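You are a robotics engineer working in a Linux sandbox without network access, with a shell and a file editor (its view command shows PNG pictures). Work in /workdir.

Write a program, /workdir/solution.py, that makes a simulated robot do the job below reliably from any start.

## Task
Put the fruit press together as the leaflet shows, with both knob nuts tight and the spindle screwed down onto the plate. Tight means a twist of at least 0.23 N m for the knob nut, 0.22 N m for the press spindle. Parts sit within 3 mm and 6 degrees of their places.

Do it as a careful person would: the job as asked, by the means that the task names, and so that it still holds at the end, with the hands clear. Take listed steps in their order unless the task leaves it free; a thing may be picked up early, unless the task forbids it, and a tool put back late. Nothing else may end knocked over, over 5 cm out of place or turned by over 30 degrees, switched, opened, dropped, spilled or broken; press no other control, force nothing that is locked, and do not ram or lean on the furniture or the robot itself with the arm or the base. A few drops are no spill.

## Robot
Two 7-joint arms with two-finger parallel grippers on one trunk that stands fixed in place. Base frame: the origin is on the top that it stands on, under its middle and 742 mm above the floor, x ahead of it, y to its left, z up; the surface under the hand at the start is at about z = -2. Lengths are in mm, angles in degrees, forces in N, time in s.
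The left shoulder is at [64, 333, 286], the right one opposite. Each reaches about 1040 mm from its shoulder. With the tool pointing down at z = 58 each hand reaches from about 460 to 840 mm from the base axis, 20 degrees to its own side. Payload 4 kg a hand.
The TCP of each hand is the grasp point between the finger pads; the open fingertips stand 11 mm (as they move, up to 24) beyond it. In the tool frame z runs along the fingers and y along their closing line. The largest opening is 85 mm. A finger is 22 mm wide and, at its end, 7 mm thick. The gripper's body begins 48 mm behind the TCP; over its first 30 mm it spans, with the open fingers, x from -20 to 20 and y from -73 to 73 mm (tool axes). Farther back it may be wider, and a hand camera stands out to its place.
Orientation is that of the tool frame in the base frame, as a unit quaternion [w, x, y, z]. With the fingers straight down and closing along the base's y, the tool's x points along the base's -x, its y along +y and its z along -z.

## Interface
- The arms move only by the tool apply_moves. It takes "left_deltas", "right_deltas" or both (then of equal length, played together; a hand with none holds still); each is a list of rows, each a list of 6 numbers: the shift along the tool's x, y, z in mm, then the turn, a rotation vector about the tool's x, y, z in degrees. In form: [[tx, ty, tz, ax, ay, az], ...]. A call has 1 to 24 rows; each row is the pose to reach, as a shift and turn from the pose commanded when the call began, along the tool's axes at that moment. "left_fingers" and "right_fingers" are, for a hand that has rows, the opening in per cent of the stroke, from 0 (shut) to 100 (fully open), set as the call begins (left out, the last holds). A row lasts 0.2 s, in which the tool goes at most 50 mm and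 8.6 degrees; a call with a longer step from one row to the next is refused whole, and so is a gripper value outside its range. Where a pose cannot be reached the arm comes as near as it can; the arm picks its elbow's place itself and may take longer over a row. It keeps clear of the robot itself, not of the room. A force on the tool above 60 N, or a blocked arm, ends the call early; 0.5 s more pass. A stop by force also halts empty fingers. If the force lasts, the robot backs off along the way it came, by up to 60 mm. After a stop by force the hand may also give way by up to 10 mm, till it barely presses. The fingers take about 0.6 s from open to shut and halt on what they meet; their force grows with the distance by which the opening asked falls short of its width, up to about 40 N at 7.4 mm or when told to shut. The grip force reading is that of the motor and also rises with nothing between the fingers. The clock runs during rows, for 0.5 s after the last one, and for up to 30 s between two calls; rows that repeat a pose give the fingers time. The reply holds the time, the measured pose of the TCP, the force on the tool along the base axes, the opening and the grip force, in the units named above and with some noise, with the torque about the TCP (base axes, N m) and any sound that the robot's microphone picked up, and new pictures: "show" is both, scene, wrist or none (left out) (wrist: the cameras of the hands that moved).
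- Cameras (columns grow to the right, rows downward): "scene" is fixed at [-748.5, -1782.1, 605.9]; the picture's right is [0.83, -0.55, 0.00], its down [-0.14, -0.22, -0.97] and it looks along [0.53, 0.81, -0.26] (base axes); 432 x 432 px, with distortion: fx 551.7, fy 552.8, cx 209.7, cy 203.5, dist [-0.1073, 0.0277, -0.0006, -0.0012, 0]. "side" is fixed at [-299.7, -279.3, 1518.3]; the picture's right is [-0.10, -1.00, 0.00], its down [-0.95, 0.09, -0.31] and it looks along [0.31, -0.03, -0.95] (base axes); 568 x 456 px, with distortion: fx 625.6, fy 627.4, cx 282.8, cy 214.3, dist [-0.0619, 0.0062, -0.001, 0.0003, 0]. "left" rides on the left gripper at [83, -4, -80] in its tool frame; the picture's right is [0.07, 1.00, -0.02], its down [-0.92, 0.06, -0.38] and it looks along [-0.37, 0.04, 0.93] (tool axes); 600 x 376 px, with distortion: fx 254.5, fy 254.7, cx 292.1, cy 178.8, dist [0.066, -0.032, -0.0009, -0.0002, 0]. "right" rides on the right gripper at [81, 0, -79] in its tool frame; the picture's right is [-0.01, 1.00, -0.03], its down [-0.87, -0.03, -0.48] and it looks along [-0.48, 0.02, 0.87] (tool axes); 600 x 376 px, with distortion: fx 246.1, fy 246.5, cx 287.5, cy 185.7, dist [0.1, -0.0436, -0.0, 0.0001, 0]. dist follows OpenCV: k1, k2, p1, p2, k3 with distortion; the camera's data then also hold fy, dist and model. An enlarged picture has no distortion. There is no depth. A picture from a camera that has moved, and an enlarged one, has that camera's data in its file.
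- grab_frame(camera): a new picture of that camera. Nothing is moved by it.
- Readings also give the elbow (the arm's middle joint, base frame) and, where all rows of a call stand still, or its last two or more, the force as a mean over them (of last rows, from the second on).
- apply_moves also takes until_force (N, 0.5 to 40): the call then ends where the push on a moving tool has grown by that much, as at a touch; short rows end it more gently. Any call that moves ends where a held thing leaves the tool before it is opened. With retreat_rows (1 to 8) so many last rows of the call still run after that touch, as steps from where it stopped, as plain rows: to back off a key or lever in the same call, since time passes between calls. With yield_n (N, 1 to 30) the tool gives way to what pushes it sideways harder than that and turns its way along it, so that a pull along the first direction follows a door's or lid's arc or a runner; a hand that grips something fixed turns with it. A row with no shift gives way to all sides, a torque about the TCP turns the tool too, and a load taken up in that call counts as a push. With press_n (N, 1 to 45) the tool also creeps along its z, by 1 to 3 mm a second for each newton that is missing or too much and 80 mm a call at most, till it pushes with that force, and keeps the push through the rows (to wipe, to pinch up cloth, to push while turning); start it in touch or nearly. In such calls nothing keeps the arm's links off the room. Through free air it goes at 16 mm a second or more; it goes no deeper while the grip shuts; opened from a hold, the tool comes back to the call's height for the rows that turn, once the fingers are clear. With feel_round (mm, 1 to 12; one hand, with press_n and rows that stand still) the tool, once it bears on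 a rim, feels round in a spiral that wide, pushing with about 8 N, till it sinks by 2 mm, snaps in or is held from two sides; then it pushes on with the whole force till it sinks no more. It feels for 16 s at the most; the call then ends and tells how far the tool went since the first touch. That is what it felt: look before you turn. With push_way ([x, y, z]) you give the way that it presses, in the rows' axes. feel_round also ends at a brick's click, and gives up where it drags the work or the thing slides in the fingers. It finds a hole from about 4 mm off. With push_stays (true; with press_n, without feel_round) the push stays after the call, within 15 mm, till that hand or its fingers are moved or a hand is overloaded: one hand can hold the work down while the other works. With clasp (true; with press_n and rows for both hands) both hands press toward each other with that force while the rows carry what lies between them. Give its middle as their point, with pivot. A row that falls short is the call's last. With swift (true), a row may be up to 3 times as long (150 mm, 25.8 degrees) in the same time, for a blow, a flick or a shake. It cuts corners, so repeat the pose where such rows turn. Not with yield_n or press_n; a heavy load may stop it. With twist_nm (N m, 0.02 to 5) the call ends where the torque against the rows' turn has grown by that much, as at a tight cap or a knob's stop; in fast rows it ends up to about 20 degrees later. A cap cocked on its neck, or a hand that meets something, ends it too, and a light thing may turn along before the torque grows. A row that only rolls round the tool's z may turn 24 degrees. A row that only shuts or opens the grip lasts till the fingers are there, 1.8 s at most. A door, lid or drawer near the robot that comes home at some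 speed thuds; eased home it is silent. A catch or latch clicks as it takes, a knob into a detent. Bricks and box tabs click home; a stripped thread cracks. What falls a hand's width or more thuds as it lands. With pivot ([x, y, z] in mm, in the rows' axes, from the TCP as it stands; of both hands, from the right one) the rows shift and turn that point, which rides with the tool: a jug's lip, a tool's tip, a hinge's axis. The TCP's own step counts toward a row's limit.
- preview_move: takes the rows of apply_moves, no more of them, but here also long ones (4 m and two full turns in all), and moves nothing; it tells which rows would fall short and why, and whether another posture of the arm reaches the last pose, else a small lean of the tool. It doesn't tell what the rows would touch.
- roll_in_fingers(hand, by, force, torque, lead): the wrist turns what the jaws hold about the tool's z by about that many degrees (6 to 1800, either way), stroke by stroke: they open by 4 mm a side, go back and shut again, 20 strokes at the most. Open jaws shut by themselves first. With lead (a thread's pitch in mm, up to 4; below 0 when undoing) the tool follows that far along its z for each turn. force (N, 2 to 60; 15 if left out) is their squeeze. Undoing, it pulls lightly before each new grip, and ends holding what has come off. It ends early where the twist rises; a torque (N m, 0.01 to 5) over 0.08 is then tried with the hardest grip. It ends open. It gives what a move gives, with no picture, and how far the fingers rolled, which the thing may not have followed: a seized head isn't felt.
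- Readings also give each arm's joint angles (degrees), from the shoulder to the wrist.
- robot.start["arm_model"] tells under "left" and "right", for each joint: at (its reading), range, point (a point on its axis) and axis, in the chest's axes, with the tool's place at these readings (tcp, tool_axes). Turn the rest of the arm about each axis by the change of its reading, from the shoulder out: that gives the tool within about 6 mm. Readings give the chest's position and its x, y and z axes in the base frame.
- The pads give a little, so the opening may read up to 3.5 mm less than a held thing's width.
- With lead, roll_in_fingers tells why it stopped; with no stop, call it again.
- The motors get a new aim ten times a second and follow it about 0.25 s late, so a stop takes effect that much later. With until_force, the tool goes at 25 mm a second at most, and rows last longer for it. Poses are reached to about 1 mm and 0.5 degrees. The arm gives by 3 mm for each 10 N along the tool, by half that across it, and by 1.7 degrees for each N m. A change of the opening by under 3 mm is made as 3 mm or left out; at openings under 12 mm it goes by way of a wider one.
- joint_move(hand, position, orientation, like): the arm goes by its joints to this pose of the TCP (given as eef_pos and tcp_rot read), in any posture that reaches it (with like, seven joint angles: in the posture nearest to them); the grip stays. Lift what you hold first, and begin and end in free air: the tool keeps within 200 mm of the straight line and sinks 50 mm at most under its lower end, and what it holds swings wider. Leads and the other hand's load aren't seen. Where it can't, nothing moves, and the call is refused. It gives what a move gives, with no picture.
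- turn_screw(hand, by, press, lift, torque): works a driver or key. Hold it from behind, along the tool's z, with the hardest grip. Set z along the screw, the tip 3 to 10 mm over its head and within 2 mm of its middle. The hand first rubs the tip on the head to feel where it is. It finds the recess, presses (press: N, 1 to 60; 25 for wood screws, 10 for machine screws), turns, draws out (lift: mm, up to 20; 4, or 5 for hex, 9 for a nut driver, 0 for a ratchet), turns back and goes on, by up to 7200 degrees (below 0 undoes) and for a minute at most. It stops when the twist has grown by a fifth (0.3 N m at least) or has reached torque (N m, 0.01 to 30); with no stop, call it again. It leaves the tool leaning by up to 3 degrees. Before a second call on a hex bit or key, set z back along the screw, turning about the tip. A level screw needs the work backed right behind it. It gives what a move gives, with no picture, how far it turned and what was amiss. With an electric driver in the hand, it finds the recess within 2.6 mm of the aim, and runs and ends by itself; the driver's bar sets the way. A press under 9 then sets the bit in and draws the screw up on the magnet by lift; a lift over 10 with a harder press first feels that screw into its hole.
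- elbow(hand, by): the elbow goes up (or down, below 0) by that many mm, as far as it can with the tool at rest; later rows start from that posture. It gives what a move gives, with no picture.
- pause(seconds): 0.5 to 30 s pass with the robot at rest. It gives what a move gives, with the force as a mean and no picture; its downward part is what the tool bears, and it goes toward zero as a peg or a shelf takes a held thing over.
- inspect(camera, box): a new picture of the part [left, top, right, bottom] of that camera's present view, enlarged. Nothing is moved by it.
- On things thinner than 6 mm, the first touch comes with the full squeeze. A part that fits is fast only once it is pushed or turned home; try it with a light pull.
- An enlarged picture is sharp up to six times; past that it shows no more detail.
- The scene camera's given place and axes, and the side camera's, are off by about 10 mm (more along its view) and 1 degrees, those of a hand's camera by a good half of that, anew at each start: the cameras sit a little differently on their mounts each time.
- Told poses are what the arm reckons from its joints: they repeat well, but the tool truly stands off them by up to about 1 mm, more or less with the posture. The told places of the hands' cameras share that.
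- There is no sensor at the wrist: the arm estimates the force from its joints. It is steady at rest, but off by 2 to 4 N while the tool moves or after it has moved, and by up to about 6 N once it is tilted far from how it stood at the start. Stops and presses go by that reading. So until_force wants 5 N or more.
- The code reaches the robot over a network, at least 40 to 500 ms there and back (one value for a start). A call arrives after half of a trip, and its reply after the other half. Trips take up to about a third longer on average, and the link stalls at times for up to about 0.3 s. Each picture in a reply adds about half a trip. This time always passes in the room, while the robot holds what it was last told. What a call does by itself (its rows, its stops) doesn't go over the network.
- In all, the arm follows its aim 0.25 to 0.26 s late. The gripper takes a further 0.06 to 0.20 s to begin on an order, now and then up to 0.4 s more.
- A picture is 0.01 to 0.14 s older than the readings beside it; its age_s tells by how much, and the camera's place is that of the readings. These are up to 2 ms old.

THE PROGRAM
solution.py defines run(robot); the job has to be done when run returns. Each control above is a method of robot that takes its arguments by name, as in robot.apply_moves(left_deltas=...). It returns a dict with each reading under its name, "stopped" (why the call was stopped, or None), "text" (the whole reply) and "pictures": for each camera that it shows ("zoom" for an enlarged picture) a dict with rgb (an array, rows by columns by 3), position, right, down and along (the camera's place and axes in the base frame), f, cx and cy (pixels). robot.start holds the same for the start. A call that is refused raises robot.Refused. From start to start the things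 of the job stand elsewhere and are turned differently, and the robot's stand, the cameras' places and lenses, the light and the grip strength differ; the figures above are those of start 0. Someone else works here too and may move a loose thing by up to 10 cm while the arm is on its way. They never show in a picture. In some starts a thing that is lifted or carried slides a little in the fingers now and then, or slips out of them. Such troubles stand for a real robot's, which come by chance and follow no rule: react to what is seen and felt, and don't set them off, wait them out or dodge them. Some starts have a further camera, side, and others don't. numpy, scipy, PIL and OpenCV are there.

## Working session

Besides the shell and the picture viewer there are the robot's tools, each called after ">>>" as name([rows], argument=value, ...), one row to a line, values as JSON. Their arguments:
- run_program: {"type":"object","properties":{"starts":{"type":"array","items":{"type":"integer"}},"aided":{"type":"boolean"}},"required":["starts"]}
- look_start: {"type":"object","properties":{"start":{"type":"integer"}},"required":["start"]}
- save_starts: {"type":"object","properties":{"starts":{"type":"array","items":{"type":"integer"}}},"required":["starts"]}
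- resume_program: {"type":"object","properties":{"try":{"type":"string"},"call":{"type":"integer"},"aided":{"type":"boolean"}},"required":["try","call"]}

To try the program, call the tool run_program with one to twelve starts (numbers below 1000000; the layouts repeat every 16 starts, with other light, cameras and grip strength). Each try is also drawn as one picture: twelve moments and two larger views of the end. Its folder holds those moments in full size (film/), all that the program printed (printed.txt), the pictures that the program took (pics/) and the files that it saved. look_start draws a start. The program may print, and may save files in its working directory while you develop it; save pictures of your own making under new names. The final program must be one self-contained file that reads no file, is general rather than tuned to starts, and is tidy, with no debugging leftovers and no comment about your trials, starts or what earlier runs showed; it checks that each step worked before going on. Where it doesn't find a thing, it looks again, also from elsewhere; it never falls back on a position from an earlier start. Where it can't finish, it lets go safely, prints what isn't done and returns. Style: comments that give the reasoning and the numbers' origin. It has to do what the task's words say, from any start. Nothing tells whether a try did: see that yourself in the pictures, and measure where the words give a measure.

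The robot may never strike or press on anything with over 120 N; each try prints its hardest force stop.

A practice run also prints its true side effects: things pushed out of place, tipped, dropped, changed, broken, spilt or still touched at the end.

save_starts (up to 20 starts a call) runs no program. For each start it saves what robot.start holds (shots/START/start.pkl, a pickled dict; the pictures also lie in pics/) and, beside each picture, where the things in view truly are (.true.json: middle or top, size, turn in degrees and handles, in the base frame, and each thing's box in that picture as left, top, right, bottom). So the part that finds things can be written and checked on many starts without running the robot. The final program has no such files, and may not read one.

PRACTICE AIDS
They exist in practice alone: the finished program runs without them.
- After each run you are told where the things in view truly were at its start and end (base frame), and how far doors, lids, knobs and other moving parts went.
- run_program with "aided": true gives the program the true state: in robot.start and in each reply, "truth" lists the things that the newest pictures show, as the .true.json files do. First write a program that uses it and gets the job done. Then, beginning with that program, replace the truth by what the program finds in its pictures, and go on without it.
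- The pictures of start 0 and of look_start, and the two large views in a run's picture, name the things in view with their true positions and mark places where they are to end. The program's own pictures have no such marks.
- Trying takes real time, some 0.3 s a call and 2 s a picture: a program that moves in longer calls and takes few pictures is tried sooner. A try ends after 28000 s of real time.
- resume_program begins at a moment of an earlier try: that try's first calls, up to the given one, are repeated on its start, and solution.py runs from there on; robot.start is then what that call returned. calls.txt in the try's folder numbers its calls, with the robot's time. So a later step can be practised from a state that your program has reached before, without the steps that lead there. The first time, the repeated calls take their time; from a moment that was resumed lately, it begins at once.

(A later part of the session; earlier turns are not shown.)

```bash
cd /workdir && cat src/10_geometry.py src/70_arm.py
```

```text
from collections import Counter, namedtuple
from contextlib import contextmanager
from copy import copy
from functools import lru_cache, partial
from itertools import product

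import cv2
import numpy as np
from scipy import fft
from scipy.ndimage import distance_transform_edt, gaussian_filter, label
from scipy.optimize import least_squares, linear_sum_assignment
from scipy.spatial import Delaunay, KDTree
from scipy.spatial.transform import Rotation

UP = np.array([0.0, 0.0, 1.0])


class Trouble(Exception):
    """A step did not work; the message tells what was seen or felt."""


# ------------------------------------------------------------------------------ geometry

def wrap(angle, period=360.0):
    return (angle + period / 2) % period - period / 2


def unit(v):
    return v / np.maximum(np.linalg.norm(v, axis=-1, keepdims=True), 1e-9)


def apart(a, b):
    """The distance between points as seen from above."""
    return np.linalg.norm((a - b)[..., :2], axis=-1)


def bearing(v):
    return float(np.degrees(np.arctan2(v[1], v[0])))


def heading(angle):
    return np.array([np.cos(np.radians(angle)), np.sin(np.radians(angle)), 0.0])


def turn(x=0.0, y=0.0, z=0.0):
    """The matrix of a rotation vector given in degrees."""
    return cv2.Rodrigues(np.radians(np.array([x, y, z], float)))[0]


def turn_vector(matrix):
    return Rotation.from_matrix(matrix).as_rotvec(degrees=True)


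class Pose:
    """A place and its axes; `a @ b` chains two poses, `a(points)` maps points."""

    def __init__(self, p=(0, 0, 0), R=np.eye(3)):
        self.p, self.R = np.array(p, float), np.array(R, float)

    def __matmul__(self, other):
        return Pose(self(other.p), self.R @ other.R)

    def __call__(self, points):
        return np.asarray(points, float) @ self.R.T + self.p

    def inverse(self):
        return Pose(-self.R.T @ self.p, self.R.T)

    def shifted(self, by):
        return Pose(self.p + by, self.R)

    def raised(self, by):
        return self.shifted(by * UP)

    def spun(self, angle):
        """The same place, turned about the vertical."""
        return Pose(self.p, turn(z=angle) @ self.R)

    @property
    def yaw(self):
        return bearing(self.R[:, 0])

    @property
    def lean(self):
        """The angle between the z axis and the upward vertical."""
        return float(np.degrees(np.arccos(np.clip(self.R[2, 2], -1, 1))))


def upright(p, yaw=0.0):
    return Pose(p, turn(z=yaw))


# ------------------------------------------------------------------------------ the arms

class Arm:
    """One arm, always used with its elbow up, in the plane of shoulder and wrist."""

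    UPPER, FORE, HAND = 420.8, 314.3, 309.5  # between the joints' points in arm_model

    def __init__(self, robot, name):
        self.robot, self.name, self.side = robot, name, 1 if name == "left" else -1
        self.foot = np.array(robot.start["arm_model"][name]["point"][0]) * (1, 1, 0)
        self.shoulder = self.foot + 286 * UP
        self.mount, self.parked = Pose(), False
        self.load = self.grip = self.hold = None  # what it carries, how, and where in the tool's frame
        self.read(robot.start)
        self.aim = self.pose  # rows count from the pose last commanded
        self.first = View(robot.start["pictures"][name], self.mount, self.pose)

    def read(self, reply):
        w, x, y, z = reply[self.name + "_tcp_rot"]
        self.pose = Pose(reply[self.name + "_eef_pos"], Rotation.from_quat([x, y, z, w]).as_matrix())
        self.opening = reply[self.name + "_opening"]
        self.angles = np.array(reply[self.name + "_joint angles"])
        self.force, self.torque = np.array(reply[self.name + "_ft_force"]), np.array(reply[self.name + "_torque"])
        if self.load:
            self.load.pose = self.pose @ self.hold

    def imagine(self, pose, opening, load=None, hold=None):
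        """Gives a copy of the arm a state from which to plan."""
        self.aim, self.angles, self.opening, self.load, self.hold = pose, self.joints(pose), opening, load, hold

    def note(self, reply, aim):
        """Takes in the reply to a move toward `aim`. Returns why it stopped early, or None."""
        self.read(reply)
        self.aim = aim if aim and not reply["stopped"] else self.pose
        if self.load and ("left the tool" in reply["text"] or self.opening < self.grip.width - 7):
            load, self.load = self.load, None
            load.lost = True
            raise Trouble(f"the {load.name} slipped out of the fingers")
        return reply["stopped"]

    # Kinematics. The right arm is the left one's mirror image.

    def joints(self, pose):
        """The joint angles for a pose, or None where the arm is too short."""
        wrist = pose.p - self.HAND * pose.R[:, 2] - self.shoulder
        bend = (wrist @ wrist - self.UPPER ** 2 - self.FORE ** 2) / (2 * self.UPPER * self.FORE)
        if abs(bend) > 1:
            return None
        bend = np.arccos(bend)
        lift = np.arctan2(np.hypot(wrist[0], wrist[1]), wrist[2]) - np.arctan2(
            self.FORE * np.sin(bend), self.UPPER + self.FORE * np.cos(bend))
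        rest = (turn(z=bearing(wrist)) @ turn(y=np.degrees(lift + bend))).T @ pose.R
        angles = np.degrees([-np.arctan2(wrist[1], wrist[0]), lift, 0, bend, np.arctan2(rest[1, 2], rest[0, 2]),
                             np.arccos(np.clip(rest[2, 2], -1, 1)), np.arctan2(-rest[2, 1], rest[2, 0])])
        angles[::2] *= self.side
        return angles

    def links(self, angles):
        """The elbow, the wrist and the tool's pose at these joint angles."""
        swing, twist, roll, spin = angles[::2] * self.side
        upper = turn(z=-swing) @ turn(y=angles[1])
        fore = upper @ turn(z=twist) @ turn(y=angles[3])
        tool = fore @ turn(z=roll) @ turn(y=angles[5]) @ turn(z=spin + 180)
        elbow = self.shoulder + self.UPPER * upper[:, 2]
        wrist = elbow + self.FORE * fore[:, 2]
        return elbow, wrist, Pose(wrist + self.HAND * tool[:, 2], tool)

    def reaches(self, pose):
        """Whether elbow and wrist are within their ranges at a pose."""
        q = self.joints(pose)
        return q is not None and 3 < q[3] < 145 and q[5] < 117 and abs(q[6]) < 172

    def strain(self, pose):
        """Grows toward the joints' ends and toward a straight elbow or wrist; infinite there."""
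        q = self.joints(pose)
        if q is None:
            return np.inf
        room = np.array([150 - abs(q[0]), q[3] - 14, 144 - q[3], 115 - abs(q[4]), q[5] - 8, 115 - q[5], 168 - abs(q[6])])
        return np.inf if room.min() <= 0 else (12 / (room + 3)).sum()

    def spheres(self, pose, opening):
        """Hand, forearm and load at a pose, as centres and radii."""
        elbow, wrist, _ = self.links(self.joints(pose))
        hand, forearm = np.vstack([finger_spheres(round(opening)), PALM]), np.array(beads(wrist, elbow, 50))
        if self.load:
            hand = np.vstack([hand, np.pad(self.hold(self.load.rims()), ((0, 0), (0, 1)))])
        return np.vstack([pose(hand[:, :3]), forearm[:, :3]]), np.r_[hand[:, 3], forearm[:, 3]]

    # Moves

    def rows(self, poses):
        """Poses as rows from the aim; their turns run on smoothly past half a turn."""
        rows, last = [], np.zeros(3)
        for pose in poses:
            step = self.aim.inverse() @ pose
            vector = turn_vector(step.R)
            last = min((vector + whole * unit(vector) for whole in (0, -360, 360)), key=lambda v: np.linalg.norm(v - last))
            rows.append(np.r_[step.p, last].tolist())
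        return rows

    def way(self, goal, step=45.0, start=None):
        """A straight way in steps that keep under the rows' limits."""
        start = start or self.aim
        change = start.inverse() @ goal
        vector = turn_vector(change.R)
        rolls = np.abs(np.r_[change.p, vector[:2]]).max() < 1e-6
        count = 1 + int(max(np.linalg.norm(change.p) / step, np.linalg.norm(vector) / (23 if rolls else 8)))
        return [start @ Pose(change.p * share, turn(*vector * share)) for share in np.arange(1, count + 1) / count]

    def follow(self, poses, opening=None, **options):
        """Plays poses as rows. Returns why the robot stopped early, or None."""
        if opening is not None:
            options[self.name + "_fingers"] = float(np.clip(100 * opening / STROKE, 0, 100))
        for first in range(0, len(poses), 24):
            part = poses[first:first + 24]
            reply = self.robot.apply_moves(**{self.name + "_deltas": self.rows(part)}, **options)
            if self.note(reply, None if "press_n" in options else part[-1]):
                return reply["stopped"]
        return None

    def roll(self, angle, step, pitch=0.0, **options):
        """Turns about the tool's own axis, following a thread of that pitch."""
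        angles = np.linspace(0, angle, 1 + int(np.ceil(abs(angle) / step)))[1:]
        return self.follow([self.aim @ upright(pitch * a / 360 * UP, a) for a in angles], **options)

    def go(self, goal, step=45.0, **options):
        """A straight move through free air."""
        stopped = self.follow(self.way(goal, step) + [goal], **options)
        if not stopped and np.linalg.norm(self.pose.p - goal.p) > 2.5:
            self.aim = self.pose  # a stop or a press has left the robot's aim off its pose
            stopped = self.follow(self.way(goal, step) + [goal], **options)
        if stopped or np.linalg.norm(self.pose.p - goal.p) > 4:
            self.aim = self.pose
            raise Trouble(f"the {self.name} hand did not arrive ({stopped or 'out of reach'})")

    def trim(self, goal, within=0.4):
        """Takes out what friction in the joints has left of the way to a goal. Tiny moves
        stick, but coming down again from a little higher repeats the same error."""
        point = self.hold.p if self.load else np.zeros(3)
        for _ in range(5):
            miss, skew = goal(point) - self.pose(point), turn_vector(goal.R @ self.pose.R.T)[2]
            if np.linalg.norm(miss[:2]) < within and abs(skew) < within:
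                break
            aim = self.aim.shifted(0.7 * miss).spun(0.7 * skew)
            self.follow([aim.raised(z) for z in (5, 8, 5.3, 2.7, 0, 0)])

    def set_fingers(self, opening):
        self.follow([self.aim] * 4, opening)

    def shut(self, thing, grip):
        """The pads give, so the opening may read up to 3.5 mm under the width."""
        self.set_fingers(0)
        if not -4.5 < self.opening - grip.width < 2.5:
            raise Trouble(f"the fingers shut to {self.opening} mm, which doesn't suit the {thing.name}")

    def swing(self, goal):
        """Moves joint by joint, which unlike rows doesn't let the elbow drift aside. Arcs of at most
        80 degrees at the foot and 50 at the elbow keep within the allowed 200 mm of the straight line."""
        start, end = self.angles, self.joints(goal)
        count = 2 + int(np.abs((end - start)[[0, 3]] / (80, 50)).max())
        stages = [(self.links(q)[2], q) for q in np.linspace(start, end, count)[1:-1]]
        for pose, angles in stages + [(goal, end)]:
            x, y, z, w = Rotation.from_matrix(pose.R).as_quat()
            stopped = self.note(self.robot.joint_move(hand=self.name, position=pose.p.tolist(),
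                                                      orientation=[w, x, y, z], like=angles.tolist()), pose)
            if stopped:
                raise Trouble(f"the {self.name} arm was stopped ({stopped})")

    def station(self, azimuth, spin=0.0, reach=312.0, z=400.0, tilt=0.0):
        """A lookout high over the table. At 312 mm the upper arm stands upright."""
        return Pose(self.foot + reach * heading(azimuth) + z * UP, hand_axes(azimuth + spin, tilt))

    def facing(self, point, distance, yaw, slant=0.0):
        """The pose from which the camera looks down on a point, 15 degrees off the tool's
        axis: that is near the picture's middle, yet clear of the fingers."""
        axes = hand_axes(yaw, 15 + slant)
        return Pose(point - axes @ (self.eye + distance * turn(y=-15)[:, 2]), axes)

    def park(self):
        """Stands up like a candle, which leaves the whole table to the other arm."""
        if not self.parked:
            self.swing(self.links(np.array([0, 0, 0, 20.0, 0, 30, 0]))[2])
            self.parked = True

    def unpark(self):
        if self.parked:
            self.swing(self.station(0))
            self.parked = False

    # Pictures

    @property
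    def eye(self):
        """The camera's place in the tool's frame."""
        return self.first.tool.inverse()(self.first.eye.p)

    def calibrate(self, views):
        """Finds how the camera truly sits on the hand, and corrects the views. Far landmarks fix
        its place only to a few millimetres. So that is taken from the fingertips, and the
        landmarks then tell how it is turned about those."""
        misses, tips = landmark_misses(views), Pose(self.first.told.inverse()(self.first.tool.p))

        def adopt(mount, count):
            x = np.zeros(count)
            for softness in (10, 3, 1):  # one pixel is about 4 mrad
                x = least_squares(lambda x: np.r_[misses(mount(x)), x / 10], x, loss="cauchy", f_scale=softness, xtol=1e-4).x
            self.mount = mount(x)
            for view in views + [self.first]:
                view.eye = view.told @ self.mount
        adopt(lambda x: Pose(x[:3], turn(*x[3:])), 6)
        placed = self.mount.shifted(-self.first.told.R.T @ self.first.tool.R @ fingertip_offset(views))
        adopt(lambda x: tips @ Pose(R=turn(*x)) @ tips.inverse() @ placed, 3)

    def look(self):
        return View(self.robot.grab_frame(camera=self.name)["pictures"][self.name], self.mount, self.pose)

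    def zoom(self, points, margin):
        """An enlarged picture of points and `margin` mm around them."""
        around = np.vstack([points + margin * heading(a) for a in range(0, 360, 45)])
        pixels = self.first.project((self.first.tool @ self.pose.inverse())(around))
        low = np.clip(pixels.min(0), 0, self.first.size - 50)
        high = np.clip(pixels.max(0), low + 50, self.first.size)
        reply = self.robot.inspect(camera=self.name, box=np.r_[low, high].tolist())
        return View(reply["pictures"]["zoom"], self.mount, self.pose)


def look_from(stations):
    """Moves arms together, each to its pose in `stations`, and returns a view from each."""
    ways = {arm: arm.way(pose) for arm, pose in stations.items()}
    count = max(map(len, ways.values())) + 2  # the picture may be older than the readings
    rows = {arm.name + "_deltas": arm.rows(way + way[-1:] * (count - len(way))) for arm, way in ways.items()}
    reply = next(iter(stations)).robot.apply_moves(show="wrist", **rows)
    for arm, pose in stations.items():
        arm.note(reply, pose)
    return {arm: View(reply["pictures"][arm.name], arm.mount, arm.pose) for arm in stations}
```

```bash
cd /workdir && sed -n 1,330p src/90_job.py
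```

```text
# ------------------------------------------------------------------------------ fitting

# A Place tells which arms may set a thing at a pose. On its way down the thing meets its
# counterpart `gate` above that pose. A loose counterpart, the `guide`, is looked at again at the
# last moment. The fingers let go `short` above the pose, after a clockwise turn by `stroke`.
# Where nothing leads a thing to the middle of its place, the place is `roomy`.
Place = namedtuple("Place", "arms pose gate guide short stroke roomy", defaults=(0, None, 0, 0, False))
Plan = namedtuple("Plan", "cost arm grip goal")


class Fitter(Bench):
    """Takes things, sets them in and screws them tight."""

    HOVER = 70  # from this far above a grip the camera sees the thing between the fingers
    TOUCH = 12  # N; three times the error of the force reading
    TIGHT = 0.3  # N m; what is asked, and 0.07 for the drift of the reading's zero

    def __init__(self, robot):
        super().__init__(robot)
        self.tried = Counter()

    @staticmethod
    def approach(thing, arm, grip):
        """Grips from much the same side count as one when it comes to trying another."""
        return thing, arm, round((thing.pose @ grip.pose).yaw / 60) % 6

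    def plans(self, thing, place, ghosts=()):
        """All ways to take a thing and set it at a place, best first."""
        turns = range(0, 360, 360 // thing.symmetry if thing.symmetry and not place.stroke else 20)
        plans = []
        for arm in place.arms:
            obstacles, known = self.obstacles(arm, thing), {}

            def setting(pose, opening):
                key = tuple(np.round(np.r_[pose.p, 100 * pose.R[:, 0]]))
                if key not in known:
                    known[key] = self.effort(arm, pose, opening, max(place.gate + 25, self.HOVER), [*obstacles, *ghosts])
                return known[key]
            for grip in thing.grips():
                start = thing.pose @ grip.pose
                taking = (self.effort(arm, start, grip.opening, max(thing.rise + 30, self.HOVER), obstacles) + grip.cost
                          + 4 * self.tried[self.approach(thing, arm, grip)] + 7 * self.arms.index(arm))
                for goal in map(place.pose.spun, turns if taking < np.inf else ()):
                    cost = taking + max(setting(goal.raised(place.short).spun(-angle) @ grip.pose, grip.opening)
                                        for angle in range(0, place.stroke + 1, 20))
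                    if cost < np.inf:
                        spin = abs(arm.joints(goal.raised(place.short) @ grip.pose)[6] - arm.joints(start)[6])
                        plans.append(Plan(cost + spin / 200, arm, grip, goal))
        return sorted(plans, key=lambda plan: plan.cost)

    def choose(self, thing, place):
        """The best plan with a clear way to the thing and on to its place, or None."""
        checked = Counter()
        for plan in self.plans(thing, place):
            side = self.approach(thing, plan.arm, plan.grip)
            checked[side] += 1
            if checked[side] > 2:
                continue
            double, start = copy(plan.arm), thing.pose @ plan.grip.pose
            double.imagine(double.station(0), plan.grip.opening)
            if self.route(double, start.raised(self.HOVER), plan.grip.opening):
                double.imagine(start.raised(thing.rise + 30), plan.grip.width, thing, plan.grip.pose.inverse())
                if self.route(double, plan.goal.raised(place.gate + 25) @ plan.grip.pose, plan.grip.width):
                    return plan
            self.tried[side] += 1
        return None

    def take(self, thing, plan):
        arm, grip = plan.arm, plan.grip
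        self.tried[self.approach(thing, arm, grip)] += 1
        self.travel(arm, (thing.pose @ grip.pose).raised(self.HOVER), grip.opening)
        for reach, height in ((8, 38), (3, 0)):
            if not self.confirm(arm, thing, reach):
                thing.lost = True
                raise Trouble(f"the {thing.name} has to be looked for")
            arm.go((thing.pose @ grip.pose).raised(height), 5, until_force=self.TOUCH)
        arm.trim(thing.pose @ grip.pose, 0.8)
        arm.shut(thing, grip)
        arm.load, arm.grip, arm.hold, thing.stood = thing, grip, arm.pose.inverse() @ thing.pose, thing.pose
        arm.go(arm.aim.raised(thing.rise + 30), 10)
        self.confirm_hold(arm)

    def skim(self, arm, goal):
        """Carries the load toward a goal as far as it can stay low over the table."""
        for angles in np.linspace(arm.joints(goal), arm.angles, 20):
            over = arm.links(angles)[2]
            stop = Pose((*over.p[:2], arm.aim.p[2]), arm.aim.R).spun(over.yaw - arm.aim.yaw)
            if apart(stop.p, arm.aim.p) < 60:
                break
            if arm.strain(stop) < np.inf and self.gaps(arm, stop, arm.opening, self.obstacles(arm)).min() > 35:
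                double = copy(arm)
                double.imagine(stop, arm.opening, arm.load, arm.hold)
                if self.route(arm, stop, arm.opening, low=True) and self.route(double, goal, arm.opening):
                    self.travel(arm, stop, low=True)
                    break

    def put(self, arm, place):
        """Sets the load in and lets go. If it catches on a rim, it is lifted and tried again,
        first as it is then seen, next a little to each side, and most of all along the line of sight."""
        thing, guide = arm.load, place.guide or Thing(Pose())
        seat = guide.pose.inverse() @ place.pose

        def above(height):
            return (guide.pose @ seat).raised(height) @ arm.hold.inverse()
        if thing.tumbles:
            self.skim(arm, above(place.gate + 25))
        self.travel(arm, above(place.gate + 25))
        self.confirm_hold(arm)
        for along, across in ((0, 0), (0, 0), (1.3, 0), (-1.3, 0), (0, 1), (0, -1), (2.6, 0), (-2.6, 0)):
            if isinstance(thing, Stave) and arm.opening < arm.grip.width - 2.5:  # the pads account for 1 mm
                self.lay_down(arm)
                raise Trouble("the stave had slid till it hung by its bevel")
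            arm.go(above(place.gate + 4), 6)
            if place.guide:
                self.confirm(arm, guide)
            self.confirm_hold(arm)
            arm.trim(above(place.gate + 4).shifted(thing.play * turn(z=arm.aim.yaw) @ (along, across, 0)))
            if (self.catch if place.stroke else self.sink)(arm, place._replace(pose=guide.pose @ seat)):
                self.release(arm, arm.grip.opening, 25 * isinstance(thing, Fallen))
                thing.pose = upright((*(guide.pose @ seat).p[:2], thing.pose.p[2] if place.stroke else
                                      (guide.pose @ seat).p[2]), thing.pose.yaw)
                return
        raise Trouble(f"the {thing.name} doesn't go in")

    def sink(self, arm, place):
        """Lowers the load till it bears on something; True if that is as deep as it should be."""
        def height():
            return arm.load.pose.p[2] - place.pose.p[2] - place.short
        arm.follow(arm.way(arm.aim.raised(-height() - 5), 3), until_force=self.TOUCH)
        if height() < arm.load.slack:
            self.confirm_hold(arm)  # it might have stayed on the rim while the fingers slid on
        if height() >= arm.load.slack:
            return False
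        if place.roomy:  # the arm gives sideways as it bears down
            arm.trim(place.pose.raised(height() + 1) @ arm.hold.inverse())
        return True

    def catch(self, arm, place):
        """Drops a thread into its lead-in and turns it under a light push; True if it then
        holds against a pull."""
        thing, start = arm.load, arm.aim
        push = dict(press_n=8, push_way=(-arm.aim.R[2]).tolist())
        arm.follow([arm.aim] * int(5 + 3 * place.gate), **push)
        axis, step = Pose(place.pose.p), 20 if start.lean > 179.9 else 8
        turns = [axis.spun(-angle) @ axis.inverse() for angle in np.linspace(0, place.stroke, 2 + place.stroke // step)]
        arm.follow([about @ arm.aim for about in turns[1:]], **push)
        # The push has left the robot's aim about 3 mm too deep, so 8 mm up pull with some 15 N.
        depth = arm.pose.p[2]
        arm.follow([arm.aim.raised(z) for z in (2, 4, 6, 8, 8, 8)])
        if arm.pose.p[2] < depth + 2:
            return True
        arm.go(turns[-1] @ start, 4)
        arm.follow([about @ start for about in turns[::-1]])
        return False

    def release(self, arm, opening, back=0):
        """Opens the fingers and lifts them off; from under a leaning thing they are first drawn back."""
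        arm.load = None
        arm.set_fingers(opening)
        if back:
            arm.go(arm.aim @ Pose(-back * UP), 5)
        arm.go(arm.aim.raised(self.HOVER), 12)

    def stopovers(self, thing):
        """Places to set a thing down meanwhile. A stave stands only in the rack. The table is
        known to be bare only between the parts of the kit and right beside the thing."""
        if isinstance(thing, (Stave, Spindle)):
            seats = [other.stood for other in self.things if type(other) is type(thing)
                     and self.vacant(other.stood.p, *(t for t in self.things if type(t) is not type(thing)))]
            return [Place(self.arms, seat.spun(angle), thing.rise - 10)
                    for seat in [thing.pose] * (not thing.lost) + seats for angle in (0, 180)]
        grid = np.vstack([self.between[::4], *[upright((*thing.pose.p[:2], self.table), angle)([(25, 0, 0), (50, 0, 0)])
                                               for angle in range(0, 360, 30)]])
        options = []
        for yaw in range(0, 360 // thing.symmetry, 30) if thing.symmetry else [0]:
            cover = grid[:, None] + upright((0, 0, 0), yaw)(np.vstack([thing.rims() * (k, k, 0) for k in (0, 0.5, 1)])[::2])
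            room = np.min([other.distance(cover).min(1) for other in self.obstacles(self.arms[0], thing)], axis=0)
            worth = np.minimum(room, 40) - np.abs(np.linalg.norm(grid - self.arms[0].foot, axis=1) - 420) / 10
            free = room > 8
            while free.any():
                best = np.flatnonzero(free)[worth[free].argmax()]
                options.append((worth[best], upright(grid[best], yaw)))
                free &= apart(grid, grid[best]) > 60
        return [Place(self.arms, pose) for _, pose in sorted(options, key=lambda option: -option[0])]

    def detour(self, thing, place):
        """The first stopover by way of which a thing can get to a place, or None."""
        double, within_grasp = copy(thing), self.plans(thing, Place(self.arms, thing.pose))
        for stopover in self.stopovers(thing) if within_grasp else ():
            double.pose = stopover.pose
            if self.choose(double, place) and self.choose(thing, stopover):
                return stopover
        return None

    def carry(self, thing, place):
        """Brings a thing to a place, by way of a stopover if no grip suits both ends."""
        self.stand_up(thing)
        plan = self.choose(thing, place)
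        stopover = not plan and self.detour(thing, place)
        if stopover:
            self.carry(thing, stopover)
            plan = self.choose(thing, place)
        if not plan:
            raise Trouble(f"no grip on the {thing.name} suits its place")
        self.take(thing, plan)
        self.put(plan.arm, place._replace(pose=plan.goal))
        return plan.arm

    def stand_up(self, thing):
        for _ in range(5):
            if not thing.fallen:
                return
            self.tip_up(thing)
            self.refind(thing)
        raise Trouble(f"the {thing.name} doesn't come to stand upright")

    def tip_up(self, thing):
        """Turns a fallen thing onto its next face. The hand can't lean far enough to lay it down on
        that, so all but a stave are let go aslant."""
        fallen, thing.lost = thing.fallen, True
        lean = thing.rolled(thing.rests[fallen.roll]) @ thing.rolled(fallen.roll).inverse()
        for feasible, place in product((self.choose, self.detour), self.stopovers(thing if isinstance(thing, Stave) else fallen)):
            fallen.pose = fallen.pose.spun(0 if fallen.symmetry else 50)  # a round one may be tipped any way
            if feasible(fallen, place._replace(pose=place.pose @ lean)):
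                self.carry(fallen, place._replace(pose=place.pose @ lean))
                thing.pose = place.pose
                return
        raise Trouble(f"no grip would stand the {thing.name} up")

    def lay_down(self, arm):
        """Stands the load on the bare table, with room to sink onto its side."""
        thing = arm.load
        foot = Pose(thing.rolled(90).p * (1, 1, 0) + 40 * UP, turn(y=10)) @ arm.hold.inverse()
        poses = [place.pose @ foot for place in self.stopovers(Fallen(thing, 90))]
        self.travel(arm, self.handiest(arm, poses, arm.opening, touched=[thing]))
        self.let_go()
        thing.lost = True

    def arrived(self, thing, pose):
        """Whether a thing is at a pose already. A lost one is looked for there, then all round."""
        last = thing.pose
        if thing.lost and apart(last.p, pose.p) < 15:
            thing.pose = upright(pose.p, last.yaw)
            arm, poses = self.lookouts(pose.p + thing.height * UP, 260)
            self.travel(arm, poses[0], STROKE)
            thing.lost = not self.confirm(arm, thing, 4)
        if thing.lost:
            thing.pose = upright((*last.p[:2], thing.stood.p[2]), last.yaw)
            self.refind(thing)
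        return apart(thing.pose.p, pose.p) < 15

    def install(self, thing, place):
        """Brings a thing to its place, unless it is already there, and sees that it sits there."""
        if not self.arrived(thing, place.pose) and not self.confirm(self.carry(thing, place), thing, 4):
            thing.lost = True
            raise Trouble(f"the {thing.name} isn't seen in its place")

    def tighten(self, thing, seat):
        """Screws a caught thread down to the height `seat` in half turns, and tight."""
        arm, pitch, idle = self.arms[0], thing.PITCH * self.scale, []
        grip = min(thing.grips(), key=lambda grip: (grip.cost, abs(grip.pose.yaw)))
        azimuth = bearing(thing.pose.p - arm.foot)
        for stroke in range(30):
            # Each stroke ends with the camera a quarter turn clockwise from the arm's plane.
            angle = 150 + wrap(thing.pose.yaw - azimuth - 60, 180) if thing.symmetry or stroke else 180
            thing.pose = upright(thing.pose.p, azimuth - 90 + angle)
            # A stop comes 0.25 s late, so the last stretch is turned slowly. Rolling makes the
            # elbow drift, and only rolling back at the same rate undoes that.
            step = 22.5 if thing.pose.p[2] - pitch * angle / 360 > seat + 1.5 else 5
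            if stroke == 0 or abs(arm.angles[2]) > 135:
                self.travel(arm, (thing.pose @ grip.pose).raised(38), grip.opening)
            else:
                arm.roll(30 - (thing.pose.yaw - arm.aim.yaw + 30) % 360, step)
            pose, seen = self.measure(arm, thing, (0, 0, 1.5, 0, 0, 3 * bool(thing.symmetry)), 4)
            if seen > self.SEEN:
                thing.pose = pose
            arm.go(thing.pose @ grip.pose, 6)
            idle = idle or [arm.torque[2]]
            arm.shut(thing, grip)
            start, tight = arm.pose.yaw, False
            if arm.roll(angle, step, pitch, twist_nm=0.4):
                tight = self.bites(arm, thing, np.median(idle))
            else:
                idle.append(arm.torque[2])  # what a free-running thread reads
            turned = (start - arm.pose.yaw + 30) % 360 - 30
            thing.pose = thing.pose.spun(-turned).raised(-pitch * turned / 360)
            if tight:
                self.release(arm, grip.opening)
                if thing.pose.p[2] > seat + 3:
                    raise Trouble(f"the {thing.name} is fast {thing.pose.p[2] - seat:.0f} mm above its seat")
                return
            arm.set_fingers(grip.opening)
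            if thing.DUCK:
                arm.go(arm.aim.raised(thing.DUCK), 16)
        raise Trouble(f"the {thing.name} doesn't come tight")

    def bites(self, arm, thing, idle):
        """Turns on in small steps; True once the mean of the latest twists is above TIGHT
        by twice its standard error."""
        twists = []
        for _ in range(25):
            arm.follow([arm.aim @ upright((0, 0, 0), thing.CREEP)] * 2)
            twists.append(arm.torque[2] - idle)
            if any(np.mean(twists[-n:]) > self.TIGHT + 2 * thing.SCATTER / np.sqrt(n) for n in range(3, len(twists) + 1)):
                print('twists', np.array(twists))
                return True
        return False

    def back_off(self):
        """Puts back what a hand still holds, and brings the hands up into free air."""
        for arm in self.arms:
            if not arm.load and not arm.parked:
                arm.set_fingers(max(arm.opening + 8, 20))
            higher = arm.aim.raised(30 if arm.load else self.HOVER)
            if arm.aim.p[2] < 350 and arm.strain(higher) < np.inf:
                arm.go(higher, 6)
            if arm.load:
                self.put(arm, Place([arm], arm.load.stood, arm.load.rise - 10))

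    def let_go(self):
        """Lowers what could not be put anywhere until it rests, so that it doesn't fall."""
        for arm in self.arms:
            if arm.load:
                arm.follow(arm.way(arm.aim.raised(self.table - arm.load.pose.p[2]), 5), until_force=self.TOUCH)
                self.release(arm, arm.grip.opening)


# ------------------------------------------------------------------------------ the job

class Job(Fitter):
```

```bash
cd /workdir && sed -n 331,650p src/90_job.py
```

```text
    """The leaflet's steps. Each may be called again after it has run into trouble."""

    # The slot at the tab comes first. Those next to the posts follow while there is still
    # room for the fingers beside them.
    SLOTS = (0, 90, 270, 180, 45, 315, 135, 225)
    SHOULDERS = Ring.TOP + Stave.SHOULDER - Stave.TENON  # their height above the ring's foot

    def steps(self):
        return [("finding the parts", self.lay_out), ("the stave ring", self.set_ring),
                *[(f"stave {number + 1}", partial(self.set_stave, number)) for number in range(8)],
                ("the hoop", self.set_hoop), ("the plate", self.set_plate), ("the beam", self.set_beam),
                *[(f"knob nut {number + 1}", partial(self.set_nut, number)) for number in range(2)],
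                ("the spindle", self.set_spindle)]

    def lay_out(self):
        self.survey()
        self.find_leaflet()
        self.gauge_posts()
        self.ring, self.beam, self.plate, self.hoop, rack, block = map(self.find, (Ring, Beam, Plate, Hoop, Rack, Block))
        self.staves = [Stave(rack.at(*seat), self.scale) for seat in Rack.SEATS]
        self.things += self.staves
        self.nuts = [self.find(Nut), self.find(Nut)]
        self.spindle = self.find(Spindle, lambda points: block.distance(points) < -32 * self.scale, 6)
        self.map_table()

    def gauge_posts(self):
        """The two studs fix the press's place, the table's height and the kit's scale far better
        than the views from afar do."""
        arm, poses = self.lookouts(self.press.pose.p, 400)
        for pose in poses:
            self.travel(arm, pose, STROKE)
            if self.confirm(arm, self.press, 8):
                break
        else:
            raise Trouble("the press base isn't where it seemed to be")
        self.studs = [Stud(self.press.at(0, y, Press.STUD), self.scale) for y in Press.POSTS]
        for stud in self.studs:
            if not self.pinpoint(stud, lambda yaw: Pose(stud.pose.p + 35 * UP, hand_axes(yaw))):
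                raise Trouble("a post's stud isn't seen")
        first, second = (stud.pose.p for stud in self.studs)
        scale = apart(first, second) / np.ptp(Press.POSTS)
        print('studs', first, second, scale, self.table, self.scale)
        if abs(scale - self.scale) > 0.02 or abs(first[2] - second[2]) > 1.2:
            raise Trouble("the studs, as they are seen, wouldn't suit the beam")
        self.scale = self.press.scale = scale
        self.press.pose = upright((first + second) / 2 - Press.STUD * scale * UP, bearing(second - first) - 90)
        self.table = self.press.pose.p[2]

    def on_axis(self, z, gate, **more):
        """A place on the press's axis. Only the main arm has measured where that is."""
        return Place(self.arms[:1], self.press.at(z=z), gate * self.scale, **more)

    def slot(self, angle):
        pose = self.ring.at(*Ring.SLOTS * heading(angle)[:2], Ring.TOP - Stave.TENON, angle)
        return Place(self.arms, pose, Stave.TENON * self.scale, self.ring)

    def set_ring(self):
        place = self.on_axis(Press.FLOOR, Press.RIM - Press.FLOOR, roomy=True)
        self.install(self.ring, place._replace(arms=self.arms))  # the pan has play enough for either arm

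    def sort_staves(self, first):
        """Shares the staves that are left out to the free slots so that the wrists have the
        easiest time. One that no grip suits as yet waits for its neighbours to go, and a fallen
        one for room in the rack."""
        staves, places = self.staves[first:], [self.slot(angle) for angle in self.SLOTS[first:]]
        ghosts = [Stave(place.pose, self.scale) for place in places]
        costs = [[1000 - 100 * number if stave.fallen else
                  min([plan.cost for plan in self.plans(stave, place, ghosts[:number])], default=500 - 20 * number)
                  for stave in staves] for number, place in enumerate(places)]
        self.staves[first:] = [staves[index] for index in linear_sum_assignment(costs)[1]]

    def set_stave(self, number):
        place = self.slot(self.SLOTS[number])
        if not self.arrived(self.staves[number], place.pose):
            self.sort_staves(number)
        self.install(self.staves[number], place)

    def handiest(self, arm, poses, opening, dislikes=0.0, touched=None):
        """The one of these poses that the arm takes most easily from where it is."""
        obstacles = self.obstacles(arm, *(touched or [self.hoop, *self.staves]))
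        costs = np.array([self.effort(arm, pose, opening, 0, obstacles) for pose in poses]) + dislikes
        if min(costs) == np.inf:
            raise Trouble("the hand has no room over the press")
        return poses[np.argmin([cost if cost == np.inf else cost + abs(arm.joints(pose)[6] - arm.angles[6]) / 50
                                for cost, pose in zip(costs, poses)])]

    def overlook(self, point, distance):
        """Brings the main arm's camera straight above a point."""
        arm = self.arms[0]
        self.travel(arm, self.handiest(arm, [arm.facing(point, distance, yaw) for yaw in range(0, 360, 15)], STROKE), STROKE)

    def set_hoop(self):
        """The inner finger meets the staves' tops when the hoop has only just passed their
        bevels, so it is let go there."""
        seat = self.ring.at(z=self.SHOULDERS)
        if not self.arrived(self.hoop, seat):
            self.carry(self.hoop, Place(self.arms, seat, (Stave.TOP - Stave.SHOULDER) * self.scale, short=25 * self.scale))
        self.true_basket(1.0)

    def true_basket(self, first_leeway):
        """The hoop is a push fit, and the loose staves let it tip. So its highest side is pressed
        down, harder if need be, and hoop and ring are brought to the middle, by turns."""
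        arm, hoop, ring = self.arms[0], self.hoop, self.ring
        seat, force, wipe, pinch = self.press.at(z=Press.FLOOR + self.SHOULDERS), 24, False, False
        ring.filled, slots = True, [Ring.SLOTS * self.scale * heading(angle) for angle in self.SLOTS]
        # Of the 3 mm that are allowed; a stave's top may be off by twice as much as its middle.
        for leeway, lean in np.linspace((first_leeway, 2.5), (2.0, 5.0), 18):
            self.see_basket(arm, seat)
            height, slope = hoop.pose.p[2] - seat.p[2], -hoop.radius * hoop.pose.R[:2, 2]
            middle = upright((*ring.pose.p[:2], seat.p[2]), ring.pose.yaw)
            astray, adrift = apart(hoop.pose.p, middle.p), max(apart(middle(slot), seat(slot)) for slot in slots)
            print('hoop', hoop.pose.p - seat.p, slope, (ring.pose.p - seat.p)[:2], round(ring.pose.yaw - seat.yaw, 1))
            if height + np.linalg.norm(slope) > 2.5:
                self.press_hoop(arm, middle, bearing(slope), force)
                force = min(force + 6, 40)
            elif height - np.linalg.norm(slope) < -3:
                self.pinch_basket(arm, middle, bearing(slope), rock=4)
            elif max(adrift, 0.72 * astray, apart(hoop.pose.p, seat.p) - 0.4) < leeway:
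                top, plumb = self.leaning_stave(arm)
                print('lean', top - plumb, round(wrap(bearing(top - middle.p) - middle.yaw)))
                if apart(top, plumb) < lean:
                    return
                side = bearing(top - middle.p)
                pinch = not pinch and abs(wrap(side - middle.yaw, 180)) < 70  # the posts leave no room for it
                if pinch:
                    self.pinch_basket(arm, middle, side)
                else:
                    self.wipe_stave(arm, top, plumb)
            elif 0.72 * astray < leeway:  # ring and hoop share what is left between them
                self.centre_basket(arm, seat.shifted((middle.p - hoop.pose.p) * (0.3, 0.3, 0)))
            else:
                wipe = not wipe and astray < 3.8 * self.scale  # beyond that, it hangs over the shoulders
                if wipe:
                    self.wipe_hoop(arm, middle)
                else:
                    self.pinch_basket(arm, middle, bearing(middle.p - hoop.pose.p))
        raise Trouble("the hoop doesn't settle on the staves' shoulders")

    def see_basket(self, arm, seat):
        """The hoop's tilt takes views from all round, and so does what shows of the ring."""
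        self.overlook(seat.p, 270)
        self.hoop.pose, stances = seat, [arm.aim.shifted(55 * heading(seat.yaw + a)) for a in (0, 120, 240)]
        guesses = [(*(aside * heading(a))[:2], z, *(tip * heading(a + 90))) for z in (-3, 8, 19)
                   for aside, tip, a in [(0, 0, 0), *product([6], (2, 12), self.SLOTS)]]
        pose, seen = self.measure(arm, self.hoop, (3, 3, 6, 5, 5, 0), 6, seat, np.array(guesses), stances)
        if seen < self.SEEN:
            raise Trouble("the hoop isn't seen round the staves")
        self.hoop.pose, self.ring.pose = pose, self.press.at(z=Press.FLOOR)
        self.ring.pose, seen = self.measure(arm, self.ring, (2, 2, 0.3, 0, 0, 2), 5, stances=stances[::-1])
        if seen < 0.75 * self.SEEN:  # much of it lies in deep shade
            raise Trouble("the ring isn't seen under the staves")

    def leaning_stave(self, arm):
        """The top of the stave that leans most, and where it would be if that stood plumb."""
        tops, leans = [], np.array([(0, 0, 0, 0, outward, 0) for outward in (0, -2, -4, 2)])
        for stave, angle in zip(self.staves, self.SLOTS):
            stave.pose = self.slot(angle).pose
            pose, seen = self.measure(arm, stave, (0.3, 0.3, 0.5, 1.5, 1.5, 1.5), 5, guesses=leans)
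            tops.append([p(stave.height * UP) for p in (pose if seen > self.SEEN else stave.pose, stave.pose)])
        return max(tops, key=lambda pair: apart(*pair))

    @contextmanager
    def touching(self, arm, poses, opening, dislikes=0.0):
        """Holds the fingertips just over the handiest of these poses, gives that pose, and
        afterwards lifts them straight off."""
        touch = self.handiest(arm, poses, opening, dislikes)
        self.travel(arm, touch.raised(50), opening)
        arm.go(touch.raised(10), 12)
        yield touch
        print('pressed', round(wrap(bearing(touch.p - self.ring.pose.p) - self.ring.pose.yaw)), arm.pose.p - touch.p, arm.force)
        for _ in range(2):  # the first time, the rows count from an aim that is still too deep
            arm.follow(arm.way(Pose((*arm.pose.p[:2], touch.p[2] + 50), touch.R), 10))

    def astride(self, arm, side):
        """Touching the hoop's rim, astride the stave that is nearest to a side."""
        hoop, opening, poses, dislikes = self.hoop, 34 * self.scale + 5, [], []
        for slot, half in product(self.ring.pose.yaw + np.array(self.SLOTS), (0, 180)):
            # From 53 outward, the fingertips cover the rim and miss the corners of the next staves.
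            rim = hoop.pose(hoop.pose.R.T @ heading(slot) * (53, 53, 0) * self.scale + hoop.height * UP)
            poses.append(Pose(rim + 11 * heading(slot) + fingertip(opening) * UP, hand_axes(slot + half)))
            dislikes.append(abs(wrap(slot - side)))
        return self.touching(arm, poses, opening, dislikes)

    def press_hoop(self, arm, middle, side, force):
        """The fingertips draw the hoop to the middle on the way down, or its far side would miss the shoulders."""
        with self.astride(arm, side) as touch:
            drop = touch.p[2] - fingertip(arm.opening) - self.hoop.height - middle.p[2]
            drawn = touch.shifted((middle.p - self.hoop.pose.p) * (1, 1, 0) * np.clip(drop / 10, 0, 1))
            corners = [arm.aim, touch.raised(-1), drawn.raised(-2 - max(drop, 0) / 3),
                       drawn.raised(-drop - 0.3 * force)]  # the arm gives by 0.3 mm a newton
            arm.follow([pose for a, b in zip(corners, corners[1:]) for pose in arm.way(b, 2.5, a)], until_force=force)

    @staticmethod
    def wipe(arm, touch, way, force):
        """Bears down, and then along a way. Friction holds the hand back, so the aim is moved on
        by what is still missing."""
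        arm.go(touch.raised(2), 12)
        arm.follow([arm.aim] * 6, press_n=force)
        for _ in range(5):
            miss = (touch.p + way - arm.pose.p) * (1, 1, 0)
            if np.linalg.norm(miss) < 0.5:
                break
            arm.follow([arm.aim.shifted(share * miss) for share in (0.2, 0.4, 0.6, 0.8, 0.8)], press_n=force)

    def wipe_hoop(self, arm, middle):
        """Holds down the side that stands out and wipes it inward, 1 mm further for the staves' play."""
        way = (middle.p - self.hoop.pose.p) * (1, 1, 0)
        with self.astride(arm, bearing(-way)) as touch:
            self.wipe(arm, touch, way + unit(way), 15)

    def wipe_stave(self, arm, top, plumb):
        """The hoop's friction may keep a stave aslant, so the shut fingers wipe its top into place."""
        poses = [Pose(top - slanted(fingertip(0), yaw, tilt), hand_axes(yaw, tilt))
                 for yaw, tilt in product(range(0, 360, 15), (0, -15, 15))]
        with self.touching(arm, poses, 0, [180 - pose.lean for pose in poses]) as touch:
            self.wipe(arm, touch, (plumb - top) * (1, 1, 0), 15)

    def pinch_basket(self, arm, middle, side, rock=0):
        """Pinching a stave against the hoop stands both upright in the hand's middle.
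        Rocking it outward in its slot lifts the hoop's far side over the shoulders."""
        slots = [(slot, half) for slot in self.SLOTS if slot % 180 != 90 for half in (90, -90)]  # not at the posts
        grips = [self.hoop.pinch(55.1 * heading(slot) + 6 * UP, slot + half, 0, 14.2, 26) for slot, half in slots]
        goal = self.handiest(arm, [middle @ grip.pose for grip in grips], grips[0].opening,
                             [abs(wrap(middle.yaw + slot - side)) for slot, _ in slots])
        self.travel(arm, goal.raised(self.HOVER), grips[0].opening)
        arm.go(goal, 5, until_force=self.TOUCH)
        arm.trim(goal)
        arm.set_fingers(0)
        if rock:
            tenon = self.slot(bearing(goal.p - middle.p) - middle.yaw).pose.raised(Stave.TENON * self.scale)
            arm.follow([tenon @ Pose(R=turn(y=rock * share)) @ tenon.inverse() @ arm.aim
                        for share in np.minimum(np.r_[1:8, 7:-1:-1, 0] / 4, 1)])
        print('pinched', round(wrap(bearing(goal.p - middle.p) - middle.yaw)), rock, arm.pose.p - goal.p, arm.opening, arm.force)
        self.release(arm, grips[0].opening)

    def centre_basket(self, arm, seat):
        """The ring has more play in the pan than is allowed, so it is slid to the middle by its tab.
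        Where the leaflet leaves no room for that, a stave pulls it along, further by its play."""
        ring, way = self.ring, (seat.p - self.ring.pose.p) * (1, 1, 0)
        grips = [ring.pinch((94, 0, 13), yaw, tilt, 22, 14) for yaw in (0, 180) for tilt in range(-20, 21, 5)]
        try:
            goal = self.handiest(arm, [ring.pose @ grip.pose for grip in grips], grips[0].opening,
                                 [grip.cost for grip in grips], [ring])
        except Trouble:
            self.pinch_basket(arm, seat.shifted(Stave.play * unit(way)), bearing(way))
            return
        self.travel(arm, goal.raised(self.HOVER), grips[0].opening)
        arm.go(goal, 5, until_force=self.TOUCH)
        arm.trim(goal)
        arm.shut(ring, grips[0])
        print('pinched', 'tab', arm.pose.p - goal.p, arm.opening, arm.force)
        middle = arm.pose.inverse()(ring.pose.p)
        goal = upright(ring.pose.p + way, seat.yaw) @ ring.pose.inverse() @ arm.pose
        for _ in range(6):  # joints and ring stick, so the aim is moved on by what is still missing
            if max(apart(goal.p, arm.pose.p), apart(goal(middle), arm.pose(middle))) < 0.3:
                break
            skew = turn_vector(goal.R @ arm.pose.R.T)[2]
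            arm.follow([arm.aim.shifted(0.7 * (goal.p - arm.pose.p)).spun(0.7 * skew)] * 2)
        self.release(arm, grips[0].opening)

    def set_plate(self):
        """The plate has play in the basket, so it is set again until it is under the spindle."""
        arm, place = self.arms[0], self.on_axis(Press.FLOOR + Ring.TOP, Stave.TOP - Stave.TENON, roomy=True)
        for leeway in np.linspace(1.0, 2.0, 5):
            if self.arrived(self.plate, place.pose):
                self.plate.pose = Pose((*self.plate.pose.p[:2], place.pose.p[2]))
                self.true_basket(1.6)  # it may have brushed the staves
                seen = self.pinpoint(self.plate, partial(arm.facing, place.pose.p, 300))
                print('plate', seen, self.plate.pose.p - place.pose.p)
                if seen and apart(self.plate.pose.p, place.pose.p) < leeway:
                    return
            self.carry(self.plate, place)
        raise Trouble("the plate doesn't stay in the basket's middle")

    def set_beam(self):
        self.install(self.beam, self.on_axis(Press.SHOULDER, Press.STUD - Press.SHOULDER))

    def screw(self, thing, mouth, seat):
        """Starts a thread at its mouth, unless it is already there, and runs it down to a seat."""
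        lead_in = thing.LEAD_IN * self.scale
        if not self.arrived(thing, mouth.raised(-lead_in)):
            self.carry(thing, Place(self.arms[:1], mouth.raised(-lead_in), lead_in, stroke=180))
        self.tighten(thing, seat.p[2])

    def set_nut(self, number):
        nut, mouth = self.nuts[number], self.studs[number].pose
        if not self.arrived(nut, mouth.raised(-Nut.LEAD_IN)):
            self.examine(nut)
        self.screw(nut, mouth, self.press.at(z=Press.SHOULDER + Beam.TOP))

    def set_spindle(self):
        self.screw(self.spindle, self.press.at(z=Press.SHOULDER + Beam.BUSH),
                   self.press.at(z=Press.FLOOR + Ring.TOP + Plate.TOP))

    def work(self, name, step, tries=6):
        """Tries a step until it has worked; False if it never does."""
        for number in range(tries):
            try:
                if number:
                    self.back_off()
                step()
                return True
            except (Trouble, self.robot.Refused) as trouble:
                print(f"Trouble with {name}: {trouble}")
        return False


def run(robot):
    job = Job(robot)
    steps = job.steps()
    while steps and job.work(*steps[0]):
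        del steps[0]
    if not job.work("clearing the hands", job.back_off, 1):
        job.work("letting go", job.let_go, 1)
    print("Not done: " + ", ".join(name for name, _ in steps) if steps else "The press is put together and tight.")
```

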